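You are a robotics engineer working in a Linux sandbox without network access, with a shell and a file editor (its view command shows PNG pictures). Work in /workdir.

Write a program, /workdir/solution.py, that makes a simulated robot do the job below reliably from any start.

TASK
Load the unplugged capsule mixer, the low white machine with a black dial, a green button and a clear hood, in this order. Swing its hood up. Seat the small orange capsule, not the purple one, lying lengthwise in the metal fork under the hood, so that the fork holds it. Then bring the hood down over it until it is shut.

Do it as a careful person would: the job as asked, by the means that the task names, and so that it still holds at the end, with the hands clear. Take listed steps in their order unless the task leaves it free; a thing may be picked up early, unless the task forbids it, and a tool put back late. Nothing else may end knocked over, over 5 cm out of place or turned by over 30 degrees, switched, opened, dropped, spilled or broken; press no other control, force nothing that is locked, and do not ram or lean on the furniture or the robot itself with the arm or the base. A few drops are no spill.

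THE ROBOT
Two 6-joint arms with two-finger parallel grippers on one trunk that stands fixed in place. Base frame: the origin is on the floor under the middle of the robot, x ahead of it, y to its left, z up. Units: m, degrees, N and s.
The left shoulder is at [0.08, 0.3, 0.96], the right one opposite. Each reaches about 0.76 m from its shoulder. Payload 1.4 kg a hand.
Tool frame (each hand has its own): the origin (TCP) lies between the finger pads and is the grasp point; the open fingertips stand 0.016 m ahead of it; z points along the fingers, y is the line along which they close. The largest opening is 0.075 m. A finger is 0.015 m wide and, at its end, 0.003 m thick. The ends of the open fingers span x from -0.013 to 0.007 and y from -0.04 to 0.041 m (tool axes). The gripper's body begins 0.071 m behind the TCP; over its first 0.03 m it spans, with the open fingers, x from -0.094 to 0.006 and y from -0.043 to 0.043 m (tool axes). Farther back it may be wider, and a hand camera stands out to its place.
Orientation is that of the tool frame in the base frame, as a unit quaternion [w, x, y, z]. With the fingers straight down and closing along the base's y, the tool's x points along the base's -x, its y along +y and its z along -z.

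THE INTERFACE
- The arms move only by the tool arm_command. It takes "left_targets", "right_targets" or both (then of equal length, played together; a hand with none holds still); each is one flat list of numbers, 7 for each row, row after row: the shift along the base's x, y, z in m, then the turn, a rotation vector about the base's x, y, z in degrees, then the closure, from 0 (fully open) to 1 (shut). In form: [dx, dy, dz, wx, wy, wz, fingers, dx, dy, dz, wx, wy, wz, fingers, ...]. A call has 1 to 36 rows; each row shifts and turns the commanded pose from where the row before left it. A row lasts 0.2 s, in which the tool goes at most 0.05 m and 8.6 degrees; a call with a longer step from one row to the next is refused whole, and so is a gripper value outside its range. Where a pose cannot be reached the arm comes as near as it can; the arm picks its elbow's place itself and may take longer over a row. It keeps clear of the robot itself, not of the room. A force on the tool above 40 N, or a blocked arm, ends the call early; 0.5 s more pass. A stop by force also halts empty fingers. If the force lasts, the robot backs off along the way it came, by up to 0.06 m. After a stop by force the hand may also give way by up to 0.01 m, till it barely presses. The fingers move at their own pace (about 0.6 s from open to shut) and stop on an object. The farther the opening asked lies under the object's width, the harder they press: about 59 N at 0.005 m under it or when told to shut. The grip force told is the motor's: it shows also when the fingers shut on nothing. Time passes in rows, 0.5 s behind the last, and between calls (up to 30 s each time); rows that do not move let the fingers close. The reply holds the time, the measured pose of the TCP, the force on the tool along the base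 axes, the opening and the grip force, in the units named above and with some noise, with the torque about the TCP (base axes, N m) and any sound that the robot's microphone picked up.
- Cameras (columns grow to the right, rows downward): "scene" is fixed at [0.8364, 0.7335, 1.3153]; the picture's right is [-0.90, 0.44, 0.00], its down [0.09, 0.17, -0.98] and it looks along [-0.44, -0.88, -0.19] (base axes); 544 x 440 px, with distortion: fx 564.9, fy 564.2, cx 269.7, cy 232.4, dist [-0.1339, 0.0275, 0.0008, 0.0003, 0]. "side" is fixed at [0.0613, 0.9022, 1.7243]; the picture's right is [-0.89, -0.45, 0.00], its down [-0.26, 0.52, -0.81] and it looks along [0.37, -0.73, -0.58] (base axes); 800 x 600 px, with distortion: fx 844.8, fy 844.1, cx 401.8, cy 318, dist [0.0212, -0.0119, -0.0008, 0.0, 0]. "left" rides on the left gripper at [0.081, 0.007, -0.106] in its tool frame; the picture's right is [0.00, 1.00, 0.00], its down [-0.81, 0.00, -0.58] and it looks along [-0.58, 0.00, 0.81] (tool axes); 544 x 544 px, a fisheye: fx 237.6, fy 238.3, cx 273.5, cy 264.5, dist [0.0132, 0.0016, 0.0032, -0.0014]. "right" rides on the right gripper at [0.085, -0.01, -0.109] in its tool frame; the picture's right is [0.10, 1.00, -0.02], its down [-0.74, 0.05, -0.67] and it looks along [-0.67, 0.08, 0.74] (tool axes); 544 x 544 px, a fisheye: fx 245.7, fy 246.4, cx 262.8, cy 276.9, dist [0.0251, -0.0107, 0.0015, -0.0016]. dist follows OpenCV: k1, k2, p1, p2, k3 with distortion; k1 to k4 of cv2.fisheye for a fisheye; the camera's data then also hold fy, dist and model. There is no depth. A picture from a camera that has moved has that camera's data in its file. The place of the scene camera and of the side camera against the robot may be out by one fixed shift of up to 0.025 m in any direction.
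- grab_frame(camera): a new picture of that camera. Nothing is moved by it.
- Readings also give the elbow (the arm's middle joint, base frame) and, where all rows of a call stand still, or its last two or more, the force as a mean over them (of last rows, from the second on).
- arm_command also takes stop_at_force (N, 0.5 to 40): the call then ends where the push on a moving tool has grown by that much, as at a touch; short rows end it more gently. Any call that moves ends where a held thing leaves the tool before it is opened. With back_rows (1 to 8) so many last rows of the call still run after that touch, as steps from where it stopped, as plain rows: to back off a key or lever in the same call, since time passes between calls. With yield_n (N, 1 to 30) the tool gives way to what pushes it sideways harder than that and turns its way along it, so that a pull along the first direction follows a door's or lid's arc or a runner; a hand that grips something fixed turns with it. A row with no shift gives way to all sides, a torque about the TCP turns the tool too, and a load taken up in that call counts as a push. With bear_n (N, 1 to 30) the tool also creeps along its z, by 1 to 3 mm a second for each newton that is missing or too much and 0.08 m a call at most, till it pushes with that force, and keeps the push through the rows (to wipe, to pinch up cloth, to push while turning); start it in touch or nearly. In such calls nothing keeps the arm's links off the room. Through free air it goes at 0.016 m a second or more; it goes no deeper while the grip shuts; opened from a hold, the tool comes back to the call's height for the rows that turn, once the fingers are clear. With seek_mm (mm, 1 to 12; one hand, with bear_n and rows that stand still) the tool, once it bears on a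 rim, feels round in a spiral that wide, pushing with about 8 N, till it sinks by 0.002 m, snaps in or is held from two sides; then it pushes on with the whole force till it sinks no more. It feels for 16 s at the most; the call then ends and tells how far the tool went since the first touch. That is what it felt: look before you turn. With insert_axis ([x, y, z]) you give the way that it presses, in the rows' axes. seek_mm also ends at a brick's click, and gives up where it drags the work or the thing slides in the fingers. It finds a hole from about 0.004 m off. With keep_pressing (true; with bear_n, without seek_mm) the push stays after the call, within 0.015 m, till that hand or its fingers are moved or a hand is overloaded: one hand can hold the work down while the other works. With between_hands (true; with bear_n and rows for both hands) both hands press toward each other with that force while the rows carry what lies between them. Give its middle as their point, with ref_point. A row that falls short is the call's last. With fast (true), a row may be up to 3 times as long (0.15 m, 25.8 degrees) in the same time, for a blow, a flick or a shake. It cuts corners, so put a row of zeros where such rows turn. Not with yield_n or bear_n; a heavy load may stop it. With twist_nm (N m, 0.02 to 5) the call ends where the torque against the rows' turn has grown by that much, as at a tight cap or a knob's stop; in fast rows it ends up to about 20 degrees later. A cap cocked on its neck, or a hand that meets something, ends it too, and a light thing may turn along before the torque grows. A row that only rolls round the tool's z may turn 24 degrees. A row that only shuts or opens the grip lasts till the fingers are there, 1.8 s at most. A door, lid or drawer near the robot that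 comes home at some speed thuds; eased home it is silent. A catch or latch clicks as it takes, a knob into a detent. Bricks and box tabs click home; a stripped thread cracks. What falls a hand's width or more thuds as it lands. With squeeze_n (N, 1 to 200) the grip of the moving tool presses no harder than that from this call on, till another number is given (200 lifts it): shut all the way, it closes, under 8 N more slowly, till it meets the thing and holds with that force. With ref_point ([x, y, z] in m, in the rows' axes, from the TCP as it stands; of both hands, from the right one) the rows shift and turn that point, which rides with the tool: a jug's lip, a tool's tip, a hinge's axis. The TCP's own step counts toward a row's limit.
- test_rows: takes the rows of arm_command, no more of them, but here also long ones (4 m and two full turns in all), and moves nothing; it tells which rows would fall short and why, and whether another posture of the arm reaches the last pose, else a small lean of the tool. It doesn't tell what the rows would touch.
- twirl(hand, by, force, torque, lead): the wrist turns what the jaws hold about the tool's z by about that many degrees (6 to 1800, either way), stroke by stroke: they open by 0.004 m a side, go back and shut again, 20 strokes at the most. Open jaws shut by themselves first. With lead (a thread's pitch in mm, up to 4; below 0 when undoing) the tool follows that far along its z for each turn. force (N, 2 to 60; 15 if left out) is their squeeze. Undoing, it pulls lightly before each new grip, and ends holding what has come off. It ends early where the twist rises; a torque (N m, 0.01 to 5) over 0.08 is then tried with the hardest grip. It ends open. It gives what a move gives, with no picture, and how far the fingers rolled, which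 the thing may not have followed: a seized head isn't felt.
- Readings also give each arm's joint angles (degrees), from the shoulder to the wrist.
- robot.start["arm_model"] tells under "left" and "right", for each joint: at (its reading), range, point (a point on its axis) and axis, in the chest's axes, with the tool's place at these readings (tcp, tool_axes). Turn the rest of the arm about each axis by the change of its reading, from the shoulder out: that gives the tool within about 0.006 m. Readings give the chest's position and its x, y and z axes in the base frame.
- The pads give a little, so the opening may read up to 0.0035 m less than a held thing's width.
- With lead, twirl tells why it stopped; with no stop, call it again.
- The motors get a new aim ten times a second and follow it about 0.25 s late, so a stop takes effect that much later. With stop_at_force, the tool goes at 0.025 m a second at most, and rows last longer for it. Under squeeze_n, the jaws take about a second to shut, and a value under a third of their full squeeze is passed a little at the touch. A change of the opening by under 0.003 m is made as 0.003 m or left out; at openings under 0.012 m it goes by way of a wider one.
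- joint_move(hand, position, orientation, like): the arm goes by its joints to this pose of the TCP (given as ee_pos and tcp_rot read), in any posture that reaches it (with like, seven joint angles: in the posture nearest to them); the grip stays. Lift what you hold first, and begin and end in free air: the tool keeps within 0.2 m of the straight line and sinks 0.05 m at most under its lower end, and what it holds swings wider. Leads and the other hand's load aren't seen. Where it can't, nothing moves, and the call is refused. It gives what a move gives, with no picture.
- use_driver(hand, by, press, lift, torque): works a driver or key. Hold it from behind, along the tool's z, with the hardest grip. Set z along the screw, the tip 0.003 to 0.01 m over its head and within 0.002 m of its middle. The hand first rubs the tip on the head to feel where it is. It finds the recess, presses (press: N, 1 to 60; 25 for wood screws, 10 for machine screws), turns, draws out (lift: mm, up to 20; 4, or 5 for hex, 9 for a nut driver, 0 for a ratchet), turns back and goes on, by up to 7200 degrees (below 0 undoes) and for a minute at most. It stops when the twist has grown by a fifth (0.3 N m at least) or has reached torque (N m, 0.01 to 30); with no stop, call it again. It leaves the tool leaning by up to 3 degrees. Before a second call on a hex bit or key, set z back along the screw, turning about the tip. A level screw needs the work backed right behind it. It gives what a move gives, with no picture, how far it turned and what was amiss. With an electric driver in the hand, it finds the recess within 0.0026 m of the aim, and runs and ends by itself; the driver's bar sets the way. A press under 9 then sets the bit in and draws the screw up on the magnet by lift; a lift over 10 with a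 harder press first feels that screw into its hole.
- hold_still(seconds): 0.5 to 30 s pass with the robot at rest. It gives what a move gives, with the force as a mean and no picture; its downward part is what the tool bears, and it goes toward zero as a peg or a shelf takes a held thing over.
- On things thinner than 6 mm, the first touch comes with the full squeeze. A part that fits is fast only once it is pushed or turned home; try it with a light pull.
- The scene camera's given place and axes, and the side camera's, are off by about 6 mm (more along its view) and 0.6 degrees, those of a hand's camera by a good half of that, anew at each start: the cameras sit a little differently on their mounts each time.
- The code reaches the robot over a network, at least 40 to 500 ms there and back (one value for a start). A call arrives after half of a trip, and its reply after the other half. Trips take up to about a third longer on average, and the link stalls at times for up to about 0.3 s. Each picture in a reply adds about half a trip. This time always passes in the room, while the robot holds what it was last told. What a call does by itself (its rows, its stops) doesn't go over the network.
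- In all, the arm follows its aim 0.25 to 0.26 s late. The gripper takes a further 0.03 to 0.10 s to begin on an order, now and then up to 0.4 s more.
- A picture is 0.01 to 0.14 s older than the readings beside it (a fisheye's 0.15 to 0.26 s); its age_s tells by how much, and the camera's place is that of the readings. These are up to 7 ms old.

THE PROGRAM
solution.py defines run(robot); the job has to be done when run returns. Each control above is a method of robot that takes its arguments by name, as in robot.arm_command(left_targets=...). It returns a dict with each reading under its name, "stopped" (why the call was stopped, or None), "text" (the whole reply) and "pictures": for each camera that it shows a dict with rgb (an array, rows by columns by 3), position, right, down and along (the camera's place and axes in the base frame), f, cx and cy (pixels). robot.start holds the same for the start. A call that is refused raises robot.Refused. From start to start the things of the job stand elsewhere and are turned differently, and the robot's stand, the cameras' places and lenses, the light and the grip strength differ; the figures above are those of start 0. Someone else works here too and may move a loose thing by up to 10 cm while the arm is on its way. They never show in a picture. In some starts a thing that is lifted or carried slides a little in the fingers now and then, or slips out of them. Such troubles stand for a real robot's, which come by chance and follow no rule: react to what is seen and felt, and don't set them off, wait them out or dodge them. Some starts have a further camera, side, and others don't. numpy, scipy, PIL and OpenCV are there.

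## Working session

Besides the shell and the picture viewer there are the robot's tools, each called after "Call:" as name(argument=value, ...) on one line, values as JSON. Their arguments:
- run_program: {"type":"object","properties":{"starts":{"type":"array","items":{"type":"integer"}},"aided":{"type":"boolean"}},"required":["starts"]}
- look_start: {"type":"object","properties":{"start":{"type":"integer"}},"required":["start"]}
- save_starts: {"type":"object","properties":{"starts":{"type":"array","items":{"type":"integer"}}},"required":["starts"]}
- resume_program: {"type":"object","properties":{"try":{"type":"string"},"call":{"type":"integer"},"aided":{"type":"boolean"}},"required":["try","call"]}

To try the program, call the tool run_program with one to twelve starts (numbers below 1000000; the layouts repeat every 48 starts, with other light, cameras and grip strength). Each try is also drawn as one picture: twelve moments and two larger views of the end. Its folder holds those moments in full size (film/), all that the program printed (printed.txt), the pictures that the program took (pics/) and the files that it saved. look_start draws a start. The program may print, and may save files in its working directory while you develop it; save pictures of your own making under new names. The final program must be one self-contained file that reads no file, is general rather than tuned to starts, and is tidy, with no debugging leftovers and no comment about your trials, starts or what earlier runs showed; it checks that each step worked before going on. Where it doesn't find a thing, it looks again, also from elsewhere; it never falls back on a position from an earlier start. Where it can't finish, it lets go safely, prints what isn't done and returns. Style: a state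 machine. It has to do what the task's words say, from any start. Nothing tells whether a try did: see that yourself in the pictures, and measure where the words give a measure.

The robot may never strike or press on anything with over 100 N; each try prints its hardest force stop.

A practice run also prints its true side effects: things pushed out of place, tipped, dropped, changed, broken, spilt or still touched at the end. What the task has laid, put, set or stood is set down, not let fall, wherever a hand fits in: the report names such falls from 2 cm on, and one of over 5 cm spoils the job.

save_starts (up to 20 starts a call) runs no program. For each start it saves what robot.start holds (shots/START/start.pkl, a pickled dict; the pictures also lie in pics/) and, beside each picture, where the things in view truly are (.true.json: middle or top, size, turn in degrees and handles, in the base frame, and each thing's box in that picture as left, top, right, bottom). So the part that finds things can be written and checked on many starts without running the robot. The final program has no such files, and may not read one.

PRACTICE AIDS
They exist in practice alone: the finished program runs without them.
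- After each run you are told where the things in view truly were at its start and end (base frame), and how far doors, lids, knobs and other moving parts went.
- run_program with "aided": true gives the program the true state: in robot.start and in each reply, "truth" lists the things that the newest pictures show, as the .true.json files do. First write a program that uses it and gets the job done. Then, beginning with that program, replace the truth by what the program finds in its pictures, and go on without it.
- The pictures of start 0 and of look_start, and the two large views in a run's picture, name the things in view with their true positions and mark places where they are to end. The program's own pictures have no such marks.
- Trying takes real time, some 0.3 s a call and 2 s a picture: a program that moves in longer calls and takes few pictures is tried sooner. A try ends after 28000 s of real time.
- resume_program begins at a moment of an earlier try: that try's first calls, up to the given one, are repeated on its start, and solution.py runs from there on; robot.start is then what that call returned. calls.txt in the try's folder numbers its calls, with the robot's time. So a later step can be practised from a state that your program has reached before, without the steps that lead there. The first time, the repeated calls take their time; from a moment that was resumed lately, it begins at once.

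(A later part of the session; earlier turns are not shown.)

```bash
cd /workdir && cat src/80_job.py
```

```text
# ---------------------------------------------------------------- the job

class Job:
    """The state machine. Each state is a method that returns the next one."""
    MOST_STATES, MOST_TROUBLES = 100, 12
    # Fingertip places (mm, mixer frame), azimuths and tilts from which the whole mixer shows.
    FRONT_VIEWS = (((-140, 0, 195), 0, 56), ((-170, 20, 215), -8, 50), ((-170, -30, 180), 10, 60))

    def __init__(self, robot):
        self.robot = robot
        arms = {name: Arm(robot, name) for name in HANDS}
        self.belief = Belief(arms)
        self.sight = Sight(self.belief)
        self.hands = [Hand(arms[name], self.belief) for name in HANDS]
        self.worker, self.helper = self.hands
        self.planner = self.grasp = None
        self.raised = self.seated = self.shut = False

    def run(self):
        state, troubles = self.survey, 0
        for _ in range(self.MOST_STATES):
            try:
                state = state()
            except (Trouble, self.robot.Refused) as trouble:
                print(f"{state.__name__}: {trouble}")
                troubles += 1
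                state = self.survey if state == self.recover else self.recover
            if state is None or troubles > self.MOST_TROUBLES:
                break
        self.finish()

    def finish(self):
        """Sets down what is held, takes the hands clear and tells how far the job got."""
        for step in (self.recover, self.worker.park, self.helper.park):
            try:
                step()
            except (Trouble, self.robot.Refused) as trouble:
                print(f"finish: {trouble}")
        steps = {"swing the hood up": self.raised, "seat the capsule": self.seated, "shut the hood": self.shut}
        undone = [step for step, done in steps.items() if not done]
        print("Not done: " + ", ".join(undone) + "." if undone else "The capsule is seated and the hood is shut.")

    # ------------------------------------------------------------ poses at the mixer

    def before_mixer(self, tip, azimuth, tilt, roll=0.0):
        return self.belief.mixer @ putting(FINGERTIP, np.multiply(tip, MM), tool_axes(azimuth, tilt, roll=roll))

    def on_tab(self, angle, rise, back=0.0):
        """The tool on the tab at this hood angle; its tilt rises by so much for each degree."""
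        place = hood_pose(np.radians(angle))(TAB_HOLD)
        return self.belief.mixer @ putting(TAB_PINCH + [0, 0, back], place, tool_axes(0, min(62 + rise * angle, 96)))

    def over_fork(self, height, tilt, back=0.0):
        """The tool with the held capsule's middle at this height over its seat."""
        held = self.worker.pose.inverse()(self.belief.capsule.p)
        place = [-back, 0, FORK_FLOOR + CAPSULE_RADIUS + height]
        return self.belief.mixer @ putting(held, place, tool_axes(0, tilt))

    def widest_swing(self):
        """The hood angle up to which the worker can follow the tab."""
        for angle in range(90, 66, -2):
            if self.worker.reaches(self.on_tab(angle, 0.42), spare=8 * MM):
                return angle
        raise Trouble("the mixer is too far away")

    # ------------------------------------------------------------ states

    def survey(self):
        """Raises both hands and looks round for the mixer."""
        for hand in self.hands:
            if hand.pose.p[2] < hand.arm.base[2]:
                hand.glide(hand.pose.shifted([-0.02, 0, 0.08]), pace=20 * MM)
            hand.park()
        for inward, tilt in ((15, 40), (-10, 40), (35, 50), (-40, 40), (0, 55), (10, 28)):
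            for hand in self.hands:
                hand.travel(hand.perch(-np.sign(hand.arm.base[1]) * inward, tilt))
                if self.sight.find_mixer(hand.picture()):
                    self.worker, self.helper = sorted(self.hands, key=lambda h: h.distance(self.belief.mixer.p))
                    self.planner = Planner(self.belief, self.worker, self.helper)
                    return self.inspect
                hand.park()
        raise Trouble("the mixer is not to be seen")

    def inspect(self):
        """Looks at the mixer from the front and chooses the step that is due."""
        self.helper.park()
        self.belief.loosen(Belief.MIXER, [1.5 * MM, 1.5 * MM, 0, 0.005])
        for view in self.FRONT_VIEWS:
            self.worker.travel(self.before_mixer(*view))
            self.worker.arm.grip(FULL_OPENING)
            if self.sight.find_mixer(self.worker.picture()):
                break
        else:
            return self.survey
        angle = self.belief.hood_angle
        if self.seated:
            self.shut = angle < 1.1
            return None if self.shut else self.lower_hood
        if angle < 4:
            return self.unlatch_hood
        self.raised = angle > self.widest_swing() - 8
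        return self.locate_capsule if self.raised else self.raise_hood

    def unlatch_hood(self):
        """Spreads the fingers between the housing and the tab, so that the catch gives and the mixer stays put."""
        hand = self.worker
        roll = -90 if wrap(hand.bearing(self.belief.mixer.p) - np.degrees(self.belief.state[3])) > 0 else 90
        hand.arm.grip(12 * MM, squeeze_n=200)
        hand.travel(self.before_mixer((-120, 0, 119), 0, 85, roll))
        self.sight.track_mixer(hand.picture())
        hand.settle(self.before_mixer((-96, 0, 119), 0, 85, roll), across=4 * MM, height=4 * MM)
        self.sight.track_mixer(hand.picture())
        hand.settle(self.before_mixer((-67, 0, 119), 0, 85, roll), across=6 * MM, height=8 * MM)
        for opening in (30, 36, 42, 50, 60):
            hand.arm.grip(opening * MM)
        hand.arm.grip(12 * MM)
        hand.glide(self.before_mixer((-130, 0, 125), 0, 85, roll), pace=12 * MM)
        self.belief.forget(Belief.HOOD_ANGLE, 0.1, np.radians(10))
        return self.inspect

    def raise_hood(self):
        self.swing_hood(self.widest_swing(), 10)
        return self.inspect

    def lower_hood(self):
        self.swing_hood(-8, 30)
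        return self.inspect

    def swing_hood(self, goal, hardest):
        """Takes the tab by its ends and leads it round the hinge, till the goal, a click or the hardest push (N)."""
        hand, belief = self.worker, self.belief
        widest = max(goal, belief.hood_angle)
        rise = next((r for r in (0.2, 0.28, 0.35) if hand.reaches(self.on_tab(widest, r), spare=20 * MM)), 0.42)
        hand.travel(self.on_tab(belief.hood_angle, rise, back=0.035))
        self.sight.track_mixer(hand.picture())
        hand.settle(self.on_tab(belief.hood_angle, rise), across=2.5 * MM)
        if not 50 * MM < hand.arm.grip(0, squeeze_n=15 + hardest) < 66 * MM:
            raise Trouble("the fingers missed the tab")

        def felt_angle():
            held, shut = belief.mixer.inverse()(hand.pose(TAB_PINCH)) - HINGE, TAB_HOLD - HINGE
            return np.degrees(np.arctan2(held[2], -held[0]) - np.arctan2(shut[2], -shut[0]))

        angle, push = felt_angle(), 2.0
        sense = np.sign(goal - angle)
        for _ in range(30):
            aim = angle + np.clip(goal - angle, -12, 12)
            if sense < 0:
                aim = max(aim, min(angle - 3, 3))
            lever = hood_pose(np.radians((angle + aim) / 2))(TAB_HOLD) - HINGE
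            along = sense * belief.mixer.R @ unit(np.cross([0, 1, 0], lever))
            hand.glide(self.on_tab(aim, rise), pace=7 * MM, push=push * along)
            angle = felt_angle()
            push = max(0.0, push + np.clip(0.7 * sense * (aim - angle), -2, 2))
            if sense * (goal - angle) < 1.5 or push > hardest or (sense < 0 and hand.arm.clicked):
                break
        angle = max(angle, 0)
        hand.glide(self.on_tab(angle, rise), push=0 * UP)
        hand.arm.grip(FULL_OPENING)
        belief.forget(Belief.HOOD_ANGLE, 0.1, np.radians(angle))
        hand.glide(self.on_tab(angle, rise, back=0.04), pace=10 * MM)

    def locate_capsule(self):
        """Looks for the capsule from above, with one hand after the other."""
        marks = [(-0.05, -0.3), (-0.08, -0.08), (-0.05, -0.55), (-0.05, 0.25)]
        for tilt, (x, y), hand in itertools.product((40, 25), marks, (self.helper, self.worker)):
            place = self.belief.mixer([x, y, 0])
            if hand.distance(place) < 0.75 and self.look_over(hand, place, tilt):
                return self.choose_grasp
        raise Trouble("the orange capsule is not to be seen")

    def look_over(self, hand, place, tilt=40):
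        self.other(hand).park()
        hand.travel(hand.perch(hand.bearing(place), tilt))
        hand.arm.grip(FULL_OPENING)
        picture = hand.picture()
        self.sight.track_mixer(picture)
        if not self.sight.find_capsule(picture):
            return False
        self.planner.clutter = self.sight.clutter(picture)
        return True

    def other(self, hand):
        return self.helper if hand is self.worker else self.worker

    def sees_capsule(self, hand):
        picture = hand.picture()
        self.sight.track_mixer(picture)
        return self.sight.track_capsule(picture) or self.sight.find_capsule(picture)

    def choose_grasp(self):
        """The fork takes a level capsule that the worker holds by its ends; any other grasp only moves it."""
        capsule = self.belief.capsule
        lies_flat = self.belief.mixer.inverse()(capsule.p)[2] < HOUSING_TOP + CAPSULE_RADIUS + 2 * MM
        self.grasp = lies_flat and self.planner.seating_grasp(capsule) or self.planner.relay_grasp(capsule)
        if not self.grasp:
            raise Trouble("no hand gets at the capsule")
        return self.pick_capsule

    def pick_capsule(self):
        """Comes down on the capsule, looking at every stage because it may have been moved."""
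        belief, grasp = self.belief, self.grasp
        hand, planned = grasp.hand, belief.capsule
        self.other(hand).park()
        hand.arm.grip(grasp.opening)
        self.planner.failures[hand, grasp.skew] += 1
        hand.travel(grasp.pose(planned, 0.09 if hand.reaches(grasp.pose(planned, 0.09)) else 0.05))
        for lift in (0.045, 0.016, 0, 0, 0, 0):
            seen = self.sees_capsule(hand)
            shift, angle = grasp.pose(planned).gap(grasp.pose(belief.capsule))
            if not seen or shift > 0.02 or angle > 20 or not hand.reaches(grasp.pose(belief.capsule), spare=0):
                hand.glide(grasp.pose(planned, 0.05))
                self.planner.failures[hand, grasp.skew] -= 0.8 * seen
                return self.choose_grasp if seen else self.locate_capsule
            planned = belief.capsule
            if (np.abs(hand.miss(grasp.pose(planned))) < 2 * MM).all():
                break
            hand.settle(grasp.pose(planned, lift), across=1.5 * MM + 0.1 * lift, height=1.5 * MM + 0.1 * lift)
        if abs(hand.arm.grip(0, squeeze_n=18) - grasp.width) > 5 * MM:
            raise Trouble("the fingers missed the capsule")
        belief.take_capsule(hand.name)
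        hand.glide(grasp.pose(planned, 0.03))
        self.check_hold()
        self.planner.failures.clear()
        return self.seat_capsule if grasp.for_seating else self.relay_capsule

    def check_hold(self):
        """Sees how the capsule sits in the fingers, and where the mixer is."""
        hand = self.grasp.hand
        if abs(hand.arm.opening - self.grasp.width) > 5 * MM:
            raise Trouble("the capsule has slipped")
        picture = hand.picture()
        self.belief.loosen(Belief.CAPSULE, [0.7 * MM, 0, 0.7 * MM, 0.02, 0.02, 0.03])
        if not self.sight.track_capsule(picture):
            self.belief.loosen(Belief.CAPSULE, [4 * MM, MM, 4 * MM, 0.1, 0.2, 0.3])
            self.sight.track_capsule(picture)
        self.sight.track_mixer(picture)

    def relay_capsule(self):
        """Lays the capsule where the worker can take it by its ends."""
        hand = self.grasp.hand
        pose = self.planner.relay_pose(self.grasp)
        hand.travel(pose.shifted(0.03 * UP))
        self.check_hold()
        self.set_down(pose, 0)
        return self.choose_grasp if self.sees_capsule(hand) else self.locate_capsule

    def set_down(self, above, level):
        """Lowers the held capsule from a pose onto the top at this level, lets go and rises."""
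        hand, belief = self.grasp.hand, self.belief
        middle = (above @ hand.pose.inverse())(belief.capsule.p)
        pose = above.shifted((belief.mixer.p[2] + level + CAPSULE_RADIUS - middle[2]) * UP)
        hand.glide(pose.shifted(-2 * MM * UP), pace=5 * MM, push=0 * UP)
        self.release(level)
        hand.arm.grip(self.grasp.opening)
        hand.glide(pose.shifted(0.04 * UP))

    def release(self, level):
        laid = self.belief.capsule
        self.grasp.hand.arm.grip(self.grasp.width + 7 * MM)
        self.belief.lay_capsule(laid.p, heading(laid.R[:, 0]), level, 3 * MM)

    def off_seat(self):
        """Where the capsule's middle is, in the mixer's axes, from where it belongs."""
        return self.belief.mixer.inverse()(self.belief.capsule.p) - (FORK_FLOOR + CAPSULE_RADIUS) * UP

    def seat_capsule(self):
        """Centres the capsule over the fork and lowers it; lets go once it has passed the rim."""
        hand, depth = self.worker, FORK_RIM - FORK_FLOOR
        tilt = max(self.grasp.tilt, self.planner.seating_tilt())
        hand.travel(self.over_fork(0.04, tilt, back=0.06))
        self.check_hold()
        hand.glide(self.over_fork(0.025, tilt, back=0.02))
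        self.check_hold()
        for _ in range(10):
            hand.settle(self.over_fork(depth + 7 * MM, tilt), across=1.3 * MM, height=4 * MM)
            self.check_hold()
            if np.abs(self.off_seat()[:2]).max() > 2 * MM:
                continue
            lead = (hand.pose(FINGER_CORNER) - self.belief.capsule.p)[2] + CAPSULE_RADIUS
            hand.glide(self.over_fork(depth - lead - 2 * MM, tilt), pace=3 * MM, push=0 * UP)
            self.check_hold()
            off = self.off_seat()
            entered = off[2] < depth - 2.5 * MM
            if off[2] < depth + MM and np.abs(off[:2]).max() < (5 if entered else 1.8) * MM:
                self.release(FORK_FLOOR)
                return self.check_seat
            hand.glide(hand.pose.shifted(7 * MM * UP), push=0 * UP)
        raise Trouble("the capsule does not enter the fork")

    def check_seat(self):
        """The capsule has to lie lengthwise on the fork's floor."""
        hand, belief = self.worker, self.belief
        tilt = max(self.grasp.tilt, self.planner.seating_tilt())
        hand.glide(hand.pose.shifted(12 * MM * UP), self.before_mixer((-10, 0, 145), 0, tilt))
        hand.arm.grip(FULL_OPENING)
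        for tip in ((-10, 0, 145), (-35, 0, 185), (-60, 0, 170)):
            hand.glide(self.before_mixer(tip, 0, tilt))
            seen = self.sees_capsule(hand)
        lengthwise = abs(belief.capsule.R[:, 0] @ belief.mixer.R[:, 1]) > np.cos(np.radians(14))
        self.seated = seen and lengthwise and (np.abs(self.off_seat()) < np.array([6, 5, 1.8]) * MM).all()
        if self.seated:
            return self.inspect
        return self.choose_grasp if seen else self.locate_capsule

    def recover(self):
        """Sets down a capsule that is still held, lets go and frees the hands."""
        belief = self.belief
        if belief.holder and self.grasp.hand.arm.opening > 8 * MM:
            hand = self.grasp.hand
            x, y, z = belief.mixer.inverse()(belief.capsule.p)
            on_mixer = z > HOUSING_TOP and abs(y) < 0.16
            spot = (-0.055, np.clip(y, -0.05, 0.05)) if on_mixer else (max(x, -0.14), y)
            above = hand.pose.shifted(belief.mixer.R @ [spot[0] - x, spot[1] - y, 0.015])
            hand.glide(hand.pose.shifted(0.015 * UP), above)
            self.set_down(above, HOUSING_TOP if on_mixer else 0)
        elif not self.seated:
            belief.lose_capsule()
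        for hand in self.hands:
            hand.let_go()
            if self.sight.knows_mixer and hand.clearance(hand.pose) < 0.02:
                hand.back_off()
        return self.inspect if self.planner else self.survey


def run(robot):
    Job(robot).run()
```

```bash
cd /workdir && cat src/40_arm.py src/50_belief.py src/70_hand.py
```

```text
# ---------------------------------------------------------------- arms

class Chain:
    """Kinematics of an arm as its motors read it."""
    USED = [0, 1, 3, 4, 5, 6]
    ELBOW_LEAST = np.radians(25)

    def __init__(self, start, hand):
        model = start["arm_model"][hand]
        chest = Pose(start["chest position"], np.array(start["chest axes"]).T)
        self.rest = np.radians(model["at"])[self.USED]
        self.low, self.high = (np.radians(model["range"])[self.USED] + np.radians([4, -4])).T
        self.low[2] = self.ELBOW_LEAST
        self.points = chest(np.array(model["point"])[self.USED])
        self.axes = unit(np.array(model["axis"])[self.USED]) @ chest.R.T
        self.tool = chest @ Pose(model["tcp"], Rotation.from_matrix(np.array(model["tool_axes"]).T).as_matrix())

    def links(self, joints):
        """The tool's pose, and a point and the direction of each joint's axis."""
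        moved, points, axes = Pose(), [], []
        for point, axis, angle in zip(self.points, self.axes, joints - self.rest):
            points.append(moved(point))
            axes.append(moved.R @ axis)
            spin = turn(axis * angle)
            moved = moved @ Pose(point - spin @ point, spin)
        return moved @ self.tool, np.array(points), np.array(axes)

    def forward(self, joints):
        return self.links(joints)[0]

    def jacobian(self, joints):
        tool, points, axes = self.links(joints)
        return np.r_[np.cross(axes, tool.p - points).T, axes.T]

    def solve(self, target, joints, forward=None, limited=True):
        """Joint angles near these that bring the tool to the target, and the miss in m."""
        weights = np.array([1, 1, 1, 0.2, 0.2, 0.2])
        miss = np.inf
        for _ in range(40):
            tool = (forward or self.forward)(joints)
            error = weights * np.r_[target.p - tool.p, turn_vector(target.R @ tool.R.T)]
            before, miss = miss, np.linalg.norm(error)
            if miss < 2e-5 or abs(before - miss) < 1e-3 * miss:
                break
            slope = weights[:, None] * self.jacobian(joints)
            step = np.linalg.solve(slope.T @ slope + 2e-5 * np.eye(6), slope.T @ error)
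            joints = joints + step * min(1, 0.4 / np.abs(step).max())
            if limited:
                joints = np.clip(joints, self.low, self.high)
        return joints, miss


class Arm:
    """Drives an arm through joint angles, leading each soft joint by its friction, sag and load."""
    FRICTION = np.radians([0.22, 0.62, 0.15, 0.33, 0.22, 0.3])
    STIFFNESS = np.array([80, 80, 80, 10, 10, 10])

    def __init__(self, robot, hand):
        self.robot, self.hand = robot, hand
        self.chain = Chain(robot.start, hand)
        self.base = self.chain.points[0]
        self.read(robot.start)
        self.mount = self.pose.inverse() @ camera_pose(robot.start["pictures"][hand])
        self.aim, self.knows_aim = self.pose, True
        self.aimed_opening = FULL_OPENING
        self.sag = np.zeros(6)
        self.sense = np.zeros(6)

    def read(self, reply):
        w, x, y, z = reply[self.hand + "_tcp_rot"]
        self.pose = Pose(reply[self.hand + "_ee_pos"], Rotation.from_quat([x, y, z, w]).as_matrix())
        rough = np.radians(reply[self.hand + "_joint angles"])[Chain.USED]
        self.joints = self.chain.solve(self.pose, rough, limited=False)[0]
        self.opening = reply[self.hand + "_grip_width"]
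        self.force = np.array(reply[self.hand + "_wrist_force"])
        self.clicked = "click" in reply["text"]

    def send(self, poses, **options):
        """Commands the poses in turn, a row or more for each. Tells whether all rows were played."""
        closure = float(np.clip(1 - self.aimed_opening / FULL_OPENING, 0, 1))
        rows = []
        for pose in poses:
            distance, angle = self.aim.gap(pose)
            count = int(max(distance / 0.045, angle / 8)) + 1
            spin = np.degrees(turn_vector(pose.R @ self.aim.R.T))
            rows += [np.r_[(pose.p - self.aim.p) / count, spin / count, closure]] * count
            self.aim = pose
        for first in range(0, len(rows), 36):
            targets = np.ravel(rows[first:first + 36]).tolist()
            reply = self.robot.arm_command(**{self.hand + "_targets": targets}, **options)
            self.read(reply)
            if reply["stopped"] or "out of reach" in reply["text"]:
                self.aim, self.knows_aim = self.pose, False
                return False
        return True

    def joint_path(self, stops):
        """Rows of joint angles through these stops."""
        path = []
        for start, end in zip([self.joints] + stops, stops):
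            rough = [self.chain.forward(joints) for joints in np.linspace(start, end, 7)]
            distance, angle = 6 * np.max([a.gap(b) for a, b in zip(rough, rough[1:])], axis=0)
            count = int(max(distance / 0.025, angle / 5.5, np.abs(end - start).max() / 0.12)) + 1
            path += list(np.linspace(start, end, count + 1)[1:])
        return path

    def follow(self, path, push=None, **options):
        """Plays joint angles row by row, the tool pushing with this force (N, base axes).
        A move without a push goes through free air: it teaches the sag, or the aim that a stop has left."""
        poses = []
        for before, joints in zip([self.joints] + path, path):
            moving = np.abs(joints - before) > np.radians(0.03)
            self.sense = np.where(moving, np.sign(joints - before), self.sense)
            give = 0 if push is None else push @ self.chain.jacobian(joints)[:3] / self.STIFFNESS
            poses.append(self.chain.forward(joints + self.sag + self.sense * self.FRICTION + give))
        played = self.send(poses + poses[-1:], **options)
        missing = path[-1] - self.joints
        if played and push is None:
            if not self.knows_aim:
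                self.aim, self.knows_aim = self.chain.forward(self.joints + self.sag + self.sense * self.FRICTION), True
            elif np.abs(missing).max() < np.radians(1.3):
                self.sag = np.clip(self.sag + 0.3 * missing, -0.02, 0.02)
        return played

    def grip(self, opening, **options):
        """Moves the fingers alone and returns the opening that they reach."""
        if opening != self.aimed_opening:
            self.aimed_opening = opening
            self.send([self.aim] * 2, **options)
        return self.opening

    def picture(self):
        data = self.robot.grab_frame(camera=self.hand)["pictures"][self.hand]
        tool = camera_pose(data) @ self.mount.inverse()
        self.joints = self.chain.solve(tool, self.joints, limited=False)[0]
        return Picture(data, self.hand, self.joints, self.opening)


# ---------------------------------------------------------------- belief

Fit = namedtuple("Fit", "state covariance matched sought")


def share(fit, names):
    """How much of the visible outlines of these parts a fit explains."""
    return sum(fit.matched.get(n, 0) for n in names) / max(1, sum(fit.sought.get(n, 0) for n in names))


class Belief:
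    """A Kalman filter over where the things are and how each arm's readings are off."""
    # The mixer has a place and a yaw. The capsule has a place, yaw, pitch and roll:
    # in the tool's frame while it is held, else in the room with heights from the counter.
    MIXER, HOOD_ANGLE, CAPSULE = np.arange(4), np.array([4]), np.arange(5, 11)
    ARM = {"left": np.arange(11, 35), "right": np.arange(35, 59)}
    # An arm's errors: joint play, joint offsets, bending under its weight,
    # shift of the whole arm, turn and shift of the camera on its bracket.
    PLAY = np.radians([0.12, 0.12, 0.15, 0.3, 0.3, 0.35])
    ARM_SPREAD = np.r_[PLAY, np.radians([0.7, 0.7, 0.8, 3, 1.5, 3]), [0.03] * 3,
                       [5 * MM] * 3, np.radians([0.45] * 3), [3 * MM] * 3]

    def __init__(self, arms):
        self.arms = arms
        self.holder = None
        self.state = np.zeros(59)
        self.covariance = np.diag(np.r_[np.ones(11), self.ARM_SPREAD, self.ARM_SPREAD] ** 2)
        self.seen_at = {hand: arm.joints for hand, arm in arms.items()}
        self.rest_slope = {hand: arm.chain.jacobian(arm.chain.rest) for hand, arm in arms.items()}
        self.lose_capsule()

    @property
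    def mixer(self):
        return self.body("mixer", self.state)

    @property
    def capsule(self):
        return self.body("capsule", self.state)

    @property
    def hood_angle(self):
        return np.degrees(self.state[4])

    def body(self, name, state):
        if name == "capsule":
            capsule = Pose(state[5:8], Rotation.from_euler("ZYX", state[8:11]).as_matrix())
            return self.tool(self.holder, state=state) @ capsule if self.holder else capsule.shifted(UP * state[2])
        mixer = Pose(state[:3], turn([0, 0, state[3]]))
        return mixer @ hood_pose(state[4]) if name == "hood" else mixer

    def tool(self, hand, joints=None, state=None):
        """Where the tool truly is at these joint readings."""
        chain, rest = self.arms[hand].chain, self.rest_slope[hand]
        joints = self.arms[hand].joints if joints is None else joints
        errors = (self.state if state is None else state)[self.ARM[hand]]
        bending = np.r_[0, errors[12:15], 0, 0] * (chain.jacobian(joints)[2] - rest[2])
        tool = chain.forward(joints + errors[:6] + errors[6:12] + bending)
        return tool.shifted(errors[15:18] - rest[:3] @ errors[6:12])

    def mount(self, hand, state=None):
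        errors = (self.state if state is None else state)[self.ARM[hand]]
        return self.arms[hand].mount @ Pose(errors[21:24], turn(errors[18:21]))

    def camera(self, picture, state=None):
        return self.tool(picture.hand, picture.joints, state) @ self.mount(picture.hand, state)

    def joints_for(self, hand, pose, near=None):
        """Joint readings at which the tool truly has this pose, or None."""
        chain = self.arms[hand].chain
        joints, miss = chain.solve(pose, chain.rest if near is None else near, lambda q: self.tool(hand, q))
        return joints if miss < 0.5 * MM else None

    def forget(self, where, spread, values=None):
        self.covariance[where, :] = self.covariance[:, where] = 0
        self.covariance[where, where] = np.square(spread)
        if values is not None:
            self.state[where] = values

    def loosen(self, where, spread):
        self.covariance[where, where] += np.square(spread)

    def lay_capsule(self, place, yaw, level, spread):
        """The capsule lies on a top at this height over the counter, its place known to within the spread.
        In the fork it may also be propped up by the walls."""
        height, pitch, roll = (3 * MM, 0.1, 0.3) if level >= FORK_FLOOR else (0.3 * MM, 0.01, 0.01)
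        self.holder = None
        self.forget(self.CAPSULE, [spread, spread, height, min(0.5, 30 * spread), pitch, roll],
                    [place[0], place[1], level + CAPSULE_RADIUS, np.radians(yaw), 0, 0])

    def lose_capsule(self):
        """Nothing is known of the capsule; it is kept out of every view."""
        self.lay_capsule((0, 0), 0, -1, 1)

    def take_capsule(self, hand):
        """Shutting fingers have centred the capsule and turned it square to their pads."""
        held = self.tool(hand).inverse() @ self.capsule
        axis = held.R[:, 0]
        squared = unit(axis * ([0, 1, 0] if abs(axis[1]) > 0.7 else [1, 0, 1]))
        angles = Rotation.from_matrix(turn(np.cross(axis, squared)) @ held.R).as_euler("ZYX")
        self.holder = hand
        self.forget(self.CAPSULE, [MM, 0.5 * MM, MM, 0.03, 0.03, 0.1], np.r_[held.p * [1, 0, 1], angles])

    def accept(self, fit):
        self.state, self.covariance = fit.state.copy(), fit.covariance.copy()

    def arrive(self, picture):
        """The joints' play is partly new after each move; the fingertips locate the camera."""
        hand, play = picture.hand, self.ARM[picture.hand][:6]
        kept = 0.93 * np.exp(-np.linalg.norm(picture.joints - self.seen_at[hand]) / 0.7)
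        self.seen_at[hand] = picture.joints
        self.state[play] *= kept
        self.covariance[play, :] *= kept
        self.covariance[:, play] *= kept
        self.loosen(play, self.PLAY * np.sqrt(1 - kept ** 2))
        if picture.opening < 0.6 * FULL_OPENING:
            return
        marks = []
        for side in (-1, 1):
            tip = FINGERTIP + [0, side * (picture.opening / 2 + FINGERTIP_HALF_THICKNESS), 0]
            root = tip + np.array([0, side * 2.5, -16]) * MM
            expected, behind = picture.project(self.mount(hand).inverse()([tip, root]))
            found = picture.fingertip(expected, unit(expected - behind))
            if found is not None:
                marks += [point_marks("tool", [tip], [found])] * 4
        if marks:
            state = self.adjust(picture, marks, self.state, 4)[0]
            self.state, self.covariance = self.adjust(picture, marks, state, 1)

    def in_view(self, picture, state):
        """Each body's pose in the camera's frame."""
        to_camera = self.camera(picture, state).inverse()
        poses = {name: to_camera @ self.body(name, state) for name in ("mixer", "hood", "capsule")}
        return dict(poses, tool=self.mount(picture.hand, state).inverse())

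    def misses(self, picture, marks, state):
        poses = self.in_view(picture, state)
        return np.concatenate([((picture.project(poses[m.body](m.points)) - m.pixels) * m.normals).sum(1)
                               for m in marks])

    def adjust(self, picture, marks, state, noise):
        """State and covariance that best agree with the belief and with marks this noisy (pixels)."""
        misses = self.misses(picture, marks, state)
        slope = np.zeros((len(misses), len(state)))
        for k in np.r_[:11, self.ARM[picture.hand]]:
            nudged = state.copy()
            nudged[k] += 1e-6
            slope[:, k] = (self.misses(picture, marks, nudged) - misses) / 1e-6
        size, swell = len(state), block_diag(*[m.swell for m in marks])
        slope = np.c_[slope, swell]
        known = block_diag(np.linalg.inv(self.covariance), np.eye(swell.shape[1]))
        change = np.r_[state - self.state, np.zeros(swell.shape[1])]
        for _ in range(4):
            weighted = slope.T / (noise ** 2 + (misses / 0.7) ** 2)
            information = known + weighted @ slope
            change -= np.linalg.solve(information, weighted @ misses + known @ change)
            state = self.state + change[:size]
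            misses = self.misses(picture, marks, state) + swell @ change[size:]
        covariance = np.linalg.inv(information)[:size, :size]
        return state, (covariance + covariance.T) / 2

    def fit(self, picture, names, reaches, state=None):
        """Draws the outlines of these parts onto the picture's edges, from coarse to fine."""
        state = self.state if state is None else state
        covariance, found = self.covariance, {}
        for reach in reaches:
            poses = self.in_view(picture, state)
            found = {name: picture.edges(name, poses, reach) for name in names}
            state, covariance = self.adjust(picture, [marks for marks, _ in found.values()], state, reach / 2.5)
        matched = {name: int((np.abs(self.misses(picture, [marks], state)) < 1.5).sum())
                   for name, (marks, _) in found.items()}
        return Fit(state, covariance, matched, {name: sought for name, (_, sought) in found.items()})


# ---------------------------------------------------------------- moving among the things

def gripper_points(opening, camera):
    """Points on the fingers, the gripper's body, the wrist and the camera (tool frame)."""
    half = opening / 2 / MM
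    sections = [((-8, 7), 3, 16), ((-10, 7), 5, 8), ((-13, 7), 8, 0), ((-22, 7), 13, -15),
                ((-38, -15, 7), 18, -30), ((-60, -25, 7), 23, -45), ((-94, -44, 7), 26, -60)]
    points = [box(xs, (-half - thick, -half, half, half + thick), (z,)) for xs, thick, z in sections]
    points.append(box((-94, -44, 6), (-43, 0, 43), (-71, -100)))
    points.append(box((-80, -44, -10), (-33, 33), (-140, -180, -220)))
    points.append(camera + box((-6, 16), (-12, 12), (-18, 6)))
    return np.vstack(points)


def box_distance(points, shape, radius=0.0):
    """Signed distances of points from the rounded bounding box of a shape."""
    over = np.maximum(shape.min(0) + radius - points, points - shape.max(0) + radius)
    return np.linalg.norm(np.maximum(over, 0), axis=1) + np.minimum(over.max(1), 0) - radius


class Hand:
    """Moves a tool to true poses, as far as the belief knows them."""
    # Ways out of a pose: so far up, and so far back along the fingers.
    RETREATS = ((0.05, 0), (0.12, 0), (0.11, 0.04), (0, 0.06), (0, 0.14))

    def __init__(self, arm, belief):
        self.arm, self.belief, self.name = arm, belief, arm.hand

    @property
    def pose(self):
        return self.belief.tool(self.name)

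    def bearing(self, place):
        return heading(place - self.arm.base)

    def distance(self, place):
        return np.linalg.norm((place - self.arm.base)[:2])

    def reaches(self, *poses, spare=6 * MM):
        """Whether the tool gets to these poses with some reach to spare."""
        farther = [pose.shifted(spare * unit((pose.p - self.arm.base) * [1, 1, 0])) for pose in poses]
        return all(self.belief.joints_for(self.name, pose) is not None for pose in farther)

    def perch(self, azimuth, tilt=40.0):
        """A drawn-in pose well above the work, facing this azimuth."""
        return Pose(self.arm.base + turn(UP * np.radians(azimuth)) @ [0.32, 0, 0.19], tool_axes(azimuth, tilt))

    def points(self, pose, opening=None):
        return pose(gripper_points(self.arm.opening if opening is None else opening, self.arm.mount.p))

    def clearance(self, pose, opening=None):
        """Distance from the mixer and the counter."""
        points = self.belief.mixer.inverse()(self.points(pose, opening))
        on_hood = hood_pose(self.belief.state[4]).inverse()(points)
        return min(points[:, 2].min(), box_distance(points, HOUSING, 10 * MM).min(),
                   *(box_distance(points, PARTS[name].points).min() for name in ("dial", "button", "fork")),
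                   *(box_distance(on_hood, PARTS[name].points).min() for name in HOOD))

    def picture(self):
        picture = self.arm.picture()
        self.belief.arrive(picture)
        return picture

    def path_through(self, poses, pace):
        """Joint angles row by row along straight lines through the poses, pace m a row."""
        path, joints = [], self.arm.joints
        for start, end in zip([self.pose] + poses, poses):
            distance, angle = start.gap(end)
            count = int(max(distance / pace, angle / 6)) + 1
            for k in range(count):
                joints = self.belief.joints_for(self.name, start.toward(end, (k + 1) / count), joints)
                if joints is None:
                    raise Trouble(f"the {self.name} arm does not reach")
                path.append(joints)
        return path

    def play(self, path, push=None):
        if not self.arm.follow(path, push):
            raise Trouble(f"the {self.name} hand was stopped")

    def glide(self, *poses, pace=8 * MM, push=None):
        self.play(self.path_through(list(poses), pace), push)

    def miss(self, pose):
        """How far the fingertips are from their place at this pose."""
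        return self.pose(FINGERTIP) - pose(FINGERTIP)

    def settle(self, pose, across=1.2 * MM, height=2.5 * MM):
        """Goes straight to a pose in free air and works off what is missing."""
        for _ in range(5):
            self.glide(pose, pace=6 * MM)
            miss = self.miss(pose)
            if np.linalg.norm(miss) > 14 * MM:
                raise Trouble(f"something holds the {self.name} hand back")
            if np.linalg.norm(miss[:2]) < across and abs(miss[2]) < height:
                return

    def retreats(self, pose):
        """Lists of joint angles that lead away from a pose."""
        raised = [pose.shifted(UP * lift - pose.R[:, 2] * back) for lift, back in self.RETREATS]
        stops = [self.belief.joints_for(self.name, stop) for stop in raised]
        ways = [[]] + [[joints] for joints in stops if joints is not None]
        perch = self.belief.joints_for(self.name, self.perch(self.bearing(pose.p)))
        return ways + [way + [perch] for way in ways if perch is not None]

    def travel(self, pose):
        """Goes to a pose by the joints, on the shortest route that keeps clear of the things."""
        def length(route):
            places = [self.arm.chain.forward(joints).p for joints in [self.arm.joints] + route]
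            return np.linalg.norm(np.diff(places, axis=0), axis=1).sum() + 0.03 * len(route)

        start, goal = self.pose, self.belief.joints_for(self.name, pose)
        if goal is None:
            raise Trouble(f"the {self.name} arm does not reach")
        ends = [(end.p, self.clearance(end) - 2 * MM) for end in (start, pose)]

        def clear(joints):
            tool = self.belief.tool(self.name, joints)
            needed = min(20 * MM, *(room + 0.15 * np.linalg.norm(tool.p - place) for place, room in ends))
            return self.clearance(tool) > needed

        routes = itertools.product(self.retreats(start), self.retreats(pose))
        for route in sorted((out + back[::-1] + [goal] for out, back in routes), key=length):
            path = self.arm.joint_path(route)
            if all(map(clear, path)):
                return self.play(path)
        raise Trouble(f"the {self.name} hand has no clear way")

    def let_go(self):
        if self.arm.aimed_opening == 0:
            self.arm.grip(min(self.arm.opening + 12 * MM, FULL_OPENING))

    def back_off(self):
        """Draws back along the fingers or rises, whichever leaves more room."""
        pose = self.pose
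        ways = [pose.shifted(-0.04 * pose.R[:, 2]), pose.shifted(0.03 * UP)]
        self.glide(max(ways, key=lambda way: self.reaches(way, spare=0) + self.clearance(pose.toward(way, 0.5))))

    def park(self):
        if self.pose.gap(self.perch(0))[0] > 0.03:
            self.travel(self.perch(0))
```

```bash
cd /workdir && cat src/60_sight.py src/75_plan.py
```

```text
# ---------------------------------------------------------------- finding things

class Sight:
    """Finds the mixer and the capsule in pictures and keeps the belief up to date."""

    def __init__(self, belief):
        self.belief = belief
        self.knows_mixer = False

    def mixer_parts(self, picture, state):
        """The mixer's parts that face this camera."""
        eye = self.belief.in_view(picture, state)["mixer"].inverse().p
        names = HOOD
        if unit(PARTS["panel"].points.mean(0) - eye)[0] > 0.42:
            names += FRONT
        if state[4] > np.radians(45) and eye[2] > FORK_FLOOR:
            names += ("fork",)
        return names

    def fit_mixer(self, picture, state):
        return self.belief.fit(picture, self.mixer_parts(picture, state), (6, 4, 2.5, 2.5), state)

    @staticmethod
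    def whole(fit):
        """Whether a fit explains the tab, the button and the dial."""
        return all(fit.sought.get(n, 0) >= 10 and share(fit, [n]) > 0.55 for n in ("tab", "button", "dial"))

    def anchored_states(self, picture):
        """The believed state, and then states that put the button on a green patch near its expected pixel."""
        belief = self.belief
        yield belief.state
        button = PARTS["button"].points.mean(0)
        expected = picture.project(belief.in_view(picture, belief.state)["mixer"](button))
        for blob in blobs(picture.colour("green"), 12):
            if np.linalg.norm(blob.middle - expected) < 45:
                marks, state = [point_marks("mixer", [button], [blob.middle])] * 30, belief.state
                for noise in (20, 4):
                    state = belief.adjust(picture, marks, state, noise)[0]
                yield state

    def track_mixer(self, picture):
        """Refines the belief by what shows of a mixer that is about where it is expected."""
        for state in self.anchored_states(picture):
            fit = self.fit_mixer(picture, state)
            bold = [share(fit, [n]) > 0.55 for n in ("tab", "button", "dial", "fork") if fit.sought.get(n, 0) >= 10]
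            if sum(bold) >= max(1, len(bold) - 1) and share(fit, fit.sought) > 0.45 and sum(fit.matched.values()) > 30:
                self.belief.accept(fit)
                return True
        return False

    def tab_angle(self, picture):
        """The hood's angle (radians) that puts its tab on the most teal."""
        mixer = self.belief.in_view(picture, self.belief.state)["mixer"]
        angles = np.radians(np.arange(0, 101))
        probes = PARTS["tab"].points.mean(0) + np.outer([-20, 0, 20, -42, 42], [0, MM, 0])
        pixels = picture.project(np.array([mixer(hood_pose(angle)(probes)) for angle in angles]))
        score = sample(cv2.GaussianBlur(np.float32(picture.colour("teal")), (0, 0), 5), pixels) @ [1, 1, 1, -1, -1]
        return angles[score.argmax()] if score.max() > 0.2 else self.belief.state[4]

    def mixer_guesses(self, picture, angle):
        """Mixer poses (camera frame) that put a tab and a dial beside a green patch, best first."""
        to_camera = self.belief.camera(picture).R.T
        teal, black = (cv2.GaussianBlur(np.float32(mask), (0, 0), 1.5) for mask in
                       (picture.colour("teal"), picture.colour("black") * (1 - picture.hidden)))
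        button, dial = PARTS["button"].points.mean(0), PARTS["dial"].points.mean(0)
        tab = hood_pose(angle)(PARTS["tab"].points.mean(0))
        probes = np.r_[tab + np.outer([-22, 0, 22, -42, 42], [0, MM, 0]),
                       dial + np.outer([0, -24, 24], [0, 0, MM])] - button
        guesses = []
        for blob in blobs(picture.colour("green"), 12)[:8]:
            ray = picture.ray(blob.middle)
            facing_range = picture.focal[0] * 10.8 * MM * np.sqrt(np.pi / blob.area)
            places = facing_range * np.geomspace(0.45, 1.3, 40)[:, None] * ray
            turns = np.array([turn(ray * roll) @ to_camera @ turn([0, 0, yaw])
                              for yaw in np.radians(heading(ray @ to_camera) + np.arange(-78, 79, 3))
                              for roll in np.radians([-6, -3, 0, 3, 6])])
            pixels = picture.project((probes @ turns.transpose(0, 2, 1))[:, None] + places[:, None])
            pixels = pixels.reshape(-1, len(probes), 2)
            score = (np.maximum(sample(teal, pixels[:, :5]) @ [1, 1, 1, -1, -1], 0) / 3
                     * np.maximum(sample(black, pixels[:, 5:]) @ [1, -0.5, -0.5], 0))
            which, where = divmod(score.argmax(), len(places))
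            if score.max() > 0.15:
                guesses.append((score.max(), Pose(places[where] - turns[which] @ button, turns[which])))
        return [pose for _, pose in sorted(guesses, key=lambda guess: -guess[0])]

    def search_mixer(self, picture, angle, anywhere):
        """Searches the whole picture for the mixer with its hood at about this angle."""
        belief = self.belief
        before = Fit(belief.state.copy(), belief.covariance.copy(), {}, {})
        tab = hood_pose(angle)(PARTS["tab"].points.mean(0) + np.outer([-22, 22], [0, MM, 0]))
        keys = np.r_[tab, [PARTS["button"].points.mean(0), PARTS["dial"].points.mean(0)]]
        for guess in self.mixer_guesses(picture, angle):
            belief.forget(belief.HOOD_ANGLE, 0.1, angle)
            if anywhere:
                placed = belief.camera(picture) @ guess
                belief.forget(belief.MIXER, [0.1, 0.1, 0.1, 0.5], [*placed.p, np.radians(heading(placed.R[:, 0]))])
            marks, state = [point_marks("mixer", keys, picture.project(guess(keys)))] * 4, belief.state
            for noise in (20, 4):
                state = belief.adjust(picture, marks, state, noise)[0]
            fit = self.fit_mixer(picture, belief.fit(picture, ("tab", "button", "dial"), (7, 4), state).state)
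            if self.whole(fit):
                belief.accept(fit)
                self.knows_mixer = True
                return True
            belief.accept(before)
        return False

    def find_mixer(self, picture):
        """Finds the mixer and measures its hood's angle, first where the mixer is expected."""
        belief = self.belief
        if self.knows_mixer:
            before = Fit(belief.state.copy(), belief.covariance.copy(), {}, {})
            belief.forget(belief.HOOD_ANGLE, 0.1, self.tab_angle(picture))
            fit = self.fit_mixer(picture, belief.state)
            belief.accept(fit if self.whole(fit) else before)
            if self.whole(fit) or self.search_mixer(picture, belief.state[4], anywhere=False):
                return True
        angles = [belief.state[4], *np.radians(np.arange(0, 101, 12.5))]
        return any(self.search_mixer(picture, angle, anywhere=True) for angle in angles)

    def capsule_spots(self, picture):
        """Places and levels of orange patches of the capsule's size, on the mixer or on the counter."""
        camera, mixer, spots = self.belief.camera(picture), self.belief.mixer, []
        for blob in blobs(picture.colour("orange"), 15)[:8]:
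            ray = camera.R @ picture.ray(blob.middle)
            for level, half_sizes in ((FORK_FLOOR + 3 * MM, (0.02, 0.026)), (HOUSING_TOP, (0.1, 0.1)), (0, (2, 2))):
                distance = (mixer.p[2] + level + CAPSULE_RADIUS - camera.p[2]) / min(ray[2], -1e-3)
                place = camera.p + distance * ray
                size = np.sqrt(blob.area) * distance / picture.focal[0]
                if (np.abs(mixer.inverse()(place)[:2]) < half_sizes).all():
                    if distance < 0.7 and 10 * MM < size < 26 * MM:
                        spots.append((place, level))
                    break
        return spots

    def track_capsule(self, picture):
        """Refines the belief by a capsule that is about where it is expected."""
        fit = self.belief.fit(picture, CAPSULE, (9, 5, 2.5, 2.5))
        shift, angle = self.belief.capsule.gap(self.belief.body("capsule", fit.state))
        overlap = capsule_overlap(picture, self.belief.in_view(picture, fit.state))
        good = overlap > 0.63 and share(fit, CAPSULE) > 0.55 and shift < 12 * MM and angle < 25
        if good:
            self.belief.accept(fit)
        return good

    def find_capsule(self, picture):
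        """Searches the whole picture for the lying capsule."""
        belief, fits = self.belief, []
        before = Fit(belief.state.copy(), belief.covariance.copy(), {}, {})
        to_camera = belief.camera(picture).inverse()
        yaws = np.arange(0, 360, 10)
        for spot, level in self.capsule_spots(picture):
            poses = [Pose(spot, turn([0, 0, yaw])) @ Pose([3 * MM, 0, 0]) for yaw in np.radians(yaws)]
            scores = np.array([capsule_overlap(picture, {"capsule": to_camera @ pose, "mixer": to_camera @ belief.mixer})
                               for pose in poses])
            peaks = np.flatnonzero((scores >= np.roll(scores, 1)) & (scores > np.roll(scores, -1)) & (scores > 0.5))
            for k in sorted(peaks, key=lambda k: -scores[k])[:4]:
                belief.lay_capsule(poses[k].p, yaws[k], level, 0.05)
                fit = belief.fit(picture, CAPSULE, (3, 2.5, 2.5))
                fits.append((capsule_overlap(picture, belief.in_view(picture, fit.state)), fit))
        overlap, fit = max(fits, key=lambda pair: pair[0], default=(0, None))
        good = overlap > 0.66 and share(fit, CAPSULE) > 0.6
        belief.accept(fit if good else before)
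        return good

    def clutter(self, picture):
        """Places (x, y) on the counter that other coloured or dark things cover."""
        rgb = cv2.GaussianBlur(picture.rgb, (0, 0), 1)
        mask = np.uint8((np.ptp(rgb, axis=2) > 0.3 * rgb.max(2) + 0.03) | (rgb.max(2) < 0.35))
        mixer = self.belief.in_view(picture, self.belief.state)["mixer"]
        for shape in (box((-125, 104), (-109, 109), (-3, 104)), hood_pose(self.belief.state[4])(PARTS["shell"].points)):
            cv2.fillPoly(mask, [np.int32(picture.outline(shape, mixer, 8)[1])], 0)
        excused = cv2.dilate(np.maximum(picture.hidden, picture.colour("orange")), np.ones((9, 9)))
        camera = self.belief.camera(picture)
        rays = picture.ray(np.argwhere((mask > 0) & (excused == 0))[:, ::-1]) @ camera.R.T
        rays = rays[rays[:, 2] < -0.2]
        places = camera.p + rays * (self.belief.mixer.p[2] + CAPSULE_RADIUS - camera.p[2]) / rays[:, 2:]
        places = places[self.belief.mixer.inverse()(places)[:, 0] > -0.17]
        return np.unique(np.round(places[:, :2] / (5 * MM)), axis=0) * 5 * MM


def capsule_overlap(picture, poses):
    """How well (0 to 1) the capsule covers the orange around it, given the bodies' poses in the camera's frame."""
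    def outline(name):
        return picture.outline(PARTS[name].points, poses[PARTS[name].body], 1)[1]

    shown = [outline("barrel"), outline("flange")]
    low = np.floor(np.vstack(shown).min(0)) - 6
    width, height = np.minimum(np.ceil(np.vstack(shown).max(0)) + 7 - low, 200).astype(int)
    drawn = np.zeros((4 * height, 4 * width), np.float32)
    for value, outlines in ((1, shown), (0, map(outline, hiding("flange", poses)))):
        for pixels in outlines:
            cv2.fillPoly(drawn, [np.int32(np.round((pixels - low) * 4 + 1.5))], value)
    drawn = cv2.GaussianBlur(cv2.resize(drawn, (width, height), interpolation=cv2.INTER_AREA), (0, 0), 0.9)
    grid = low + np.dstack(np.meshgrid(np.arange(width), np.arange(height)))
    orange = sample(picture.rgb, grid) @ np.float32(ORANGE)
    orange -= np.median(np.r_[orange[0], orange[-1], orange[:, 0], orange[:, -1]]) + 0.03
    orange = np.clip(orange / max(0.6 * np.percentile(orange, 95), 0.1), 0, 1)
    visible = sample(picture.hidden, grid, 1) < 0.1
    return np.minimum(drawn, orange)[visible].sum() / (np.maximum(drawn, orange)[visible].sum() + 1)


# ---------------------------------------------------------------- grasps

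class Grasp:
    """A way for a hand to take the lying capsule: the fingers' azimuth against its axis, and their tilt.
    A grasp for seating pinches the ends high up, so that the capsule enters the fork ahead of the fingers."""
    ENDS, SIDES = (90, -90), (0, 180, 20, -20, 160, -160)
    TILTS = (20, 28, 35, 40, 44, 47, 50)

    def __init__(self, hand, capsule, skew, tilt, for_seating):
        self.hand, self.skew, self.tilt, self.for_seating = hand, skew, tilt, for_seating
        self.azimuth = heading(capsule.R[:, 0]) + skew
        self.by_ends = skew in self.ENDS
        self.width = CAPSULE_LENGTH if self.by_ends else 2 * CAPSULE_RADIUS
        self.opening = 50 * MM if self.by_ends else 36 * MM

    def pose(self, capsule, lift=0.0):
        """The tool's pose on the capsule, or so far over it and, at long reach, a little drawn in."""
        azimuth = self.azimuth + wrap(heading(capsule.R[:, 0]) + self.skew - self.azimuth, 180)
        place = capsule.p - (2.5 if self.for_seating else 4) * MM * UP
        rim = self.hand.belief.mixer.p[2] + FORK_RIM
        if capsule.p[2] > rim - 4 * MM:
            place[2] = max(place[2], rim + MM)
        inward = (self.hand.arm.base - place) * [0.7, 0.7, 0] * (self.hand.distance(place) > 0.55)
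        return putting(FINGER_CORNER, place + lift * (UP + inward), tool_axes(azimuth, self.tilt))

    def cost(self, capsule, clutter):
        """Grows with an awkward wrist, skew fingers and other things near the hand."""
        points = self.hand.points(self.pose(capsule), self.opening)
        room = distance_to(clutter, points[points[:, 2] < self.hand.belief.mixer.p[2] + 29 * MM])
        return ((wrap(self.azimuth - self.hand.bearing(capsule.p)) / 45) ** 2 + ((self.tilt - 38) / 12) ** 2
                + abs(wrap(self.skew, 90)) / 12 + max(0, 15 * MM - room) / (2 * MM))

    def works(self, capsule):
        return (abs(wrap(self.azimuth - self.hand.bearing(capsule.p))) < 100
                and self.hand.reaches(self.pose(capsule), self.pose(capsule, 0.05))
                and all(self.hand.clearance(self.pose(capsule, lift), self.opening) > 4 * MM for lift in (4 * MM, 0.05)))


def distance_to(clutter, points):
    return np.linalg.norm(np.reshape(points, (-1, 1, 3))[..., :2] - clutter, axis=2).min(initial=1.0)


class Planner:
    """Chooses how the capsule is taken, and where it is laid on its way to the fork."""

    def __init__(self, belief, worker, helper):
        self.belief, self.worker, self.helper = belief, worker, helper
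        self.clutter = np.zeros((0, 2))
        self.failures = Counter()

    def seating_tilt(self):
        """The least tilt with which the worker gets over the fork."""
        for tilt in range(38, 70, 2):
            pose = self.belief.mixer @ putting(FINGER_CORNER, (FORK_RIM + 0.02) * UP, tool_axes(0, tilt))
            if self.worker.reaches(pose, spare=15 * MM) and self.worker.clearance(pose) > 15 * MM:
                return tilt
        return 70

    def cheapest(self, grasps, capsule, dearest):
        costed = [(grasp.cost(capsule, self.clutter) + self.failures[grasp.hand, grasp.skew], grasp)
                  for grasp in grasps if grasp.hand.distance(capsule.p) < 0.72]
        costed.sort(key=lambda pair: pair[0])
        return next((grasp for cost, grasp in costed if cost < dearest and grasp.works(capsule)), None)

    def seating_grasp(self, capsule, dearest=3.5):
        """A grasp with which the worker can bring the capsule over the fork about level, or None."""
        least = min(self.seating_tilt() - 6, 47)
        grasps = [Grasp(self.worker, capsule, skew, tilt, True)
                  for skew in Grasp.ENDS for tilt in Grasp.TILTS if tilt >= least]
        return self.cheapest(grasps, capsule, dearest)

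    def relay_grasp(self, capsule):
        """Any grasp of either hand, or None."""
        grasps = [Grasp(hand, capsule, skew, tilt, False) for hand in (self.worker, self.helper)
                  for skew in Grasp.ENDS + Grasp.SIDES for tilt in Grasp.TILTS]
        return self.cheapest(grasps, capsule, np.inf)

    def relay_pose(self, grasp):
        """Where the tool lays the held capsule on the counter so that the worker gets it by its ends."""
        hand, worker = grasp.hand, self.worker
        held = hand.pose.inverse() @ self.belief.capsule
        spots = [(x, y) for y in (-0.18, -0.22, -0.15, -0.26, -0.3) for x in (-0.09, -0.06, -0.12)]
        spots += [(-0.135, y) for y in (-0.12, -0.09, -0.02)] + [(-0.09, 0.18)]
        for x, y in spots:
            place = self.belief.mixer([x, y, CAPSULE_RADIUS])
            if distance_to(self.clutter, place) < 0.05 or max(hand.distance(place), worker.distance(place)) > 0.65:
                continue
            easy = hand.bearing(place)
            askew = wrap(worker.bearing(place) + (0 if grasp.by_ends else 90) - easy, 180)
            for azimuth in easy + askew * np.array([0.5, 0.25, 0.75, 0, 1]):
                axes = tool_axes(azimuth, grasp.tilt)
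                pose = putting(held.p, place, axes)
                laid = Pose(place, turn(UP * np.radians(heading(axes @ held.R[:, 0]))))
                farther = laid.shifted(12 * MM * unit((place - worker.arm.base) * [1, 1, 0]))
                if (hand.reaches(pose, pose.shifted(0.04 * UP))
                        and hand.clearance(pose.shifted(14 * MM * UP), grasp.opening) > 10 * MM
                        and self.seating_grasp(laid, 2.5) and self.seating_grasp(farther)):
                    return pose
        raise Trouble("there is no free place to lay the capsule")
```

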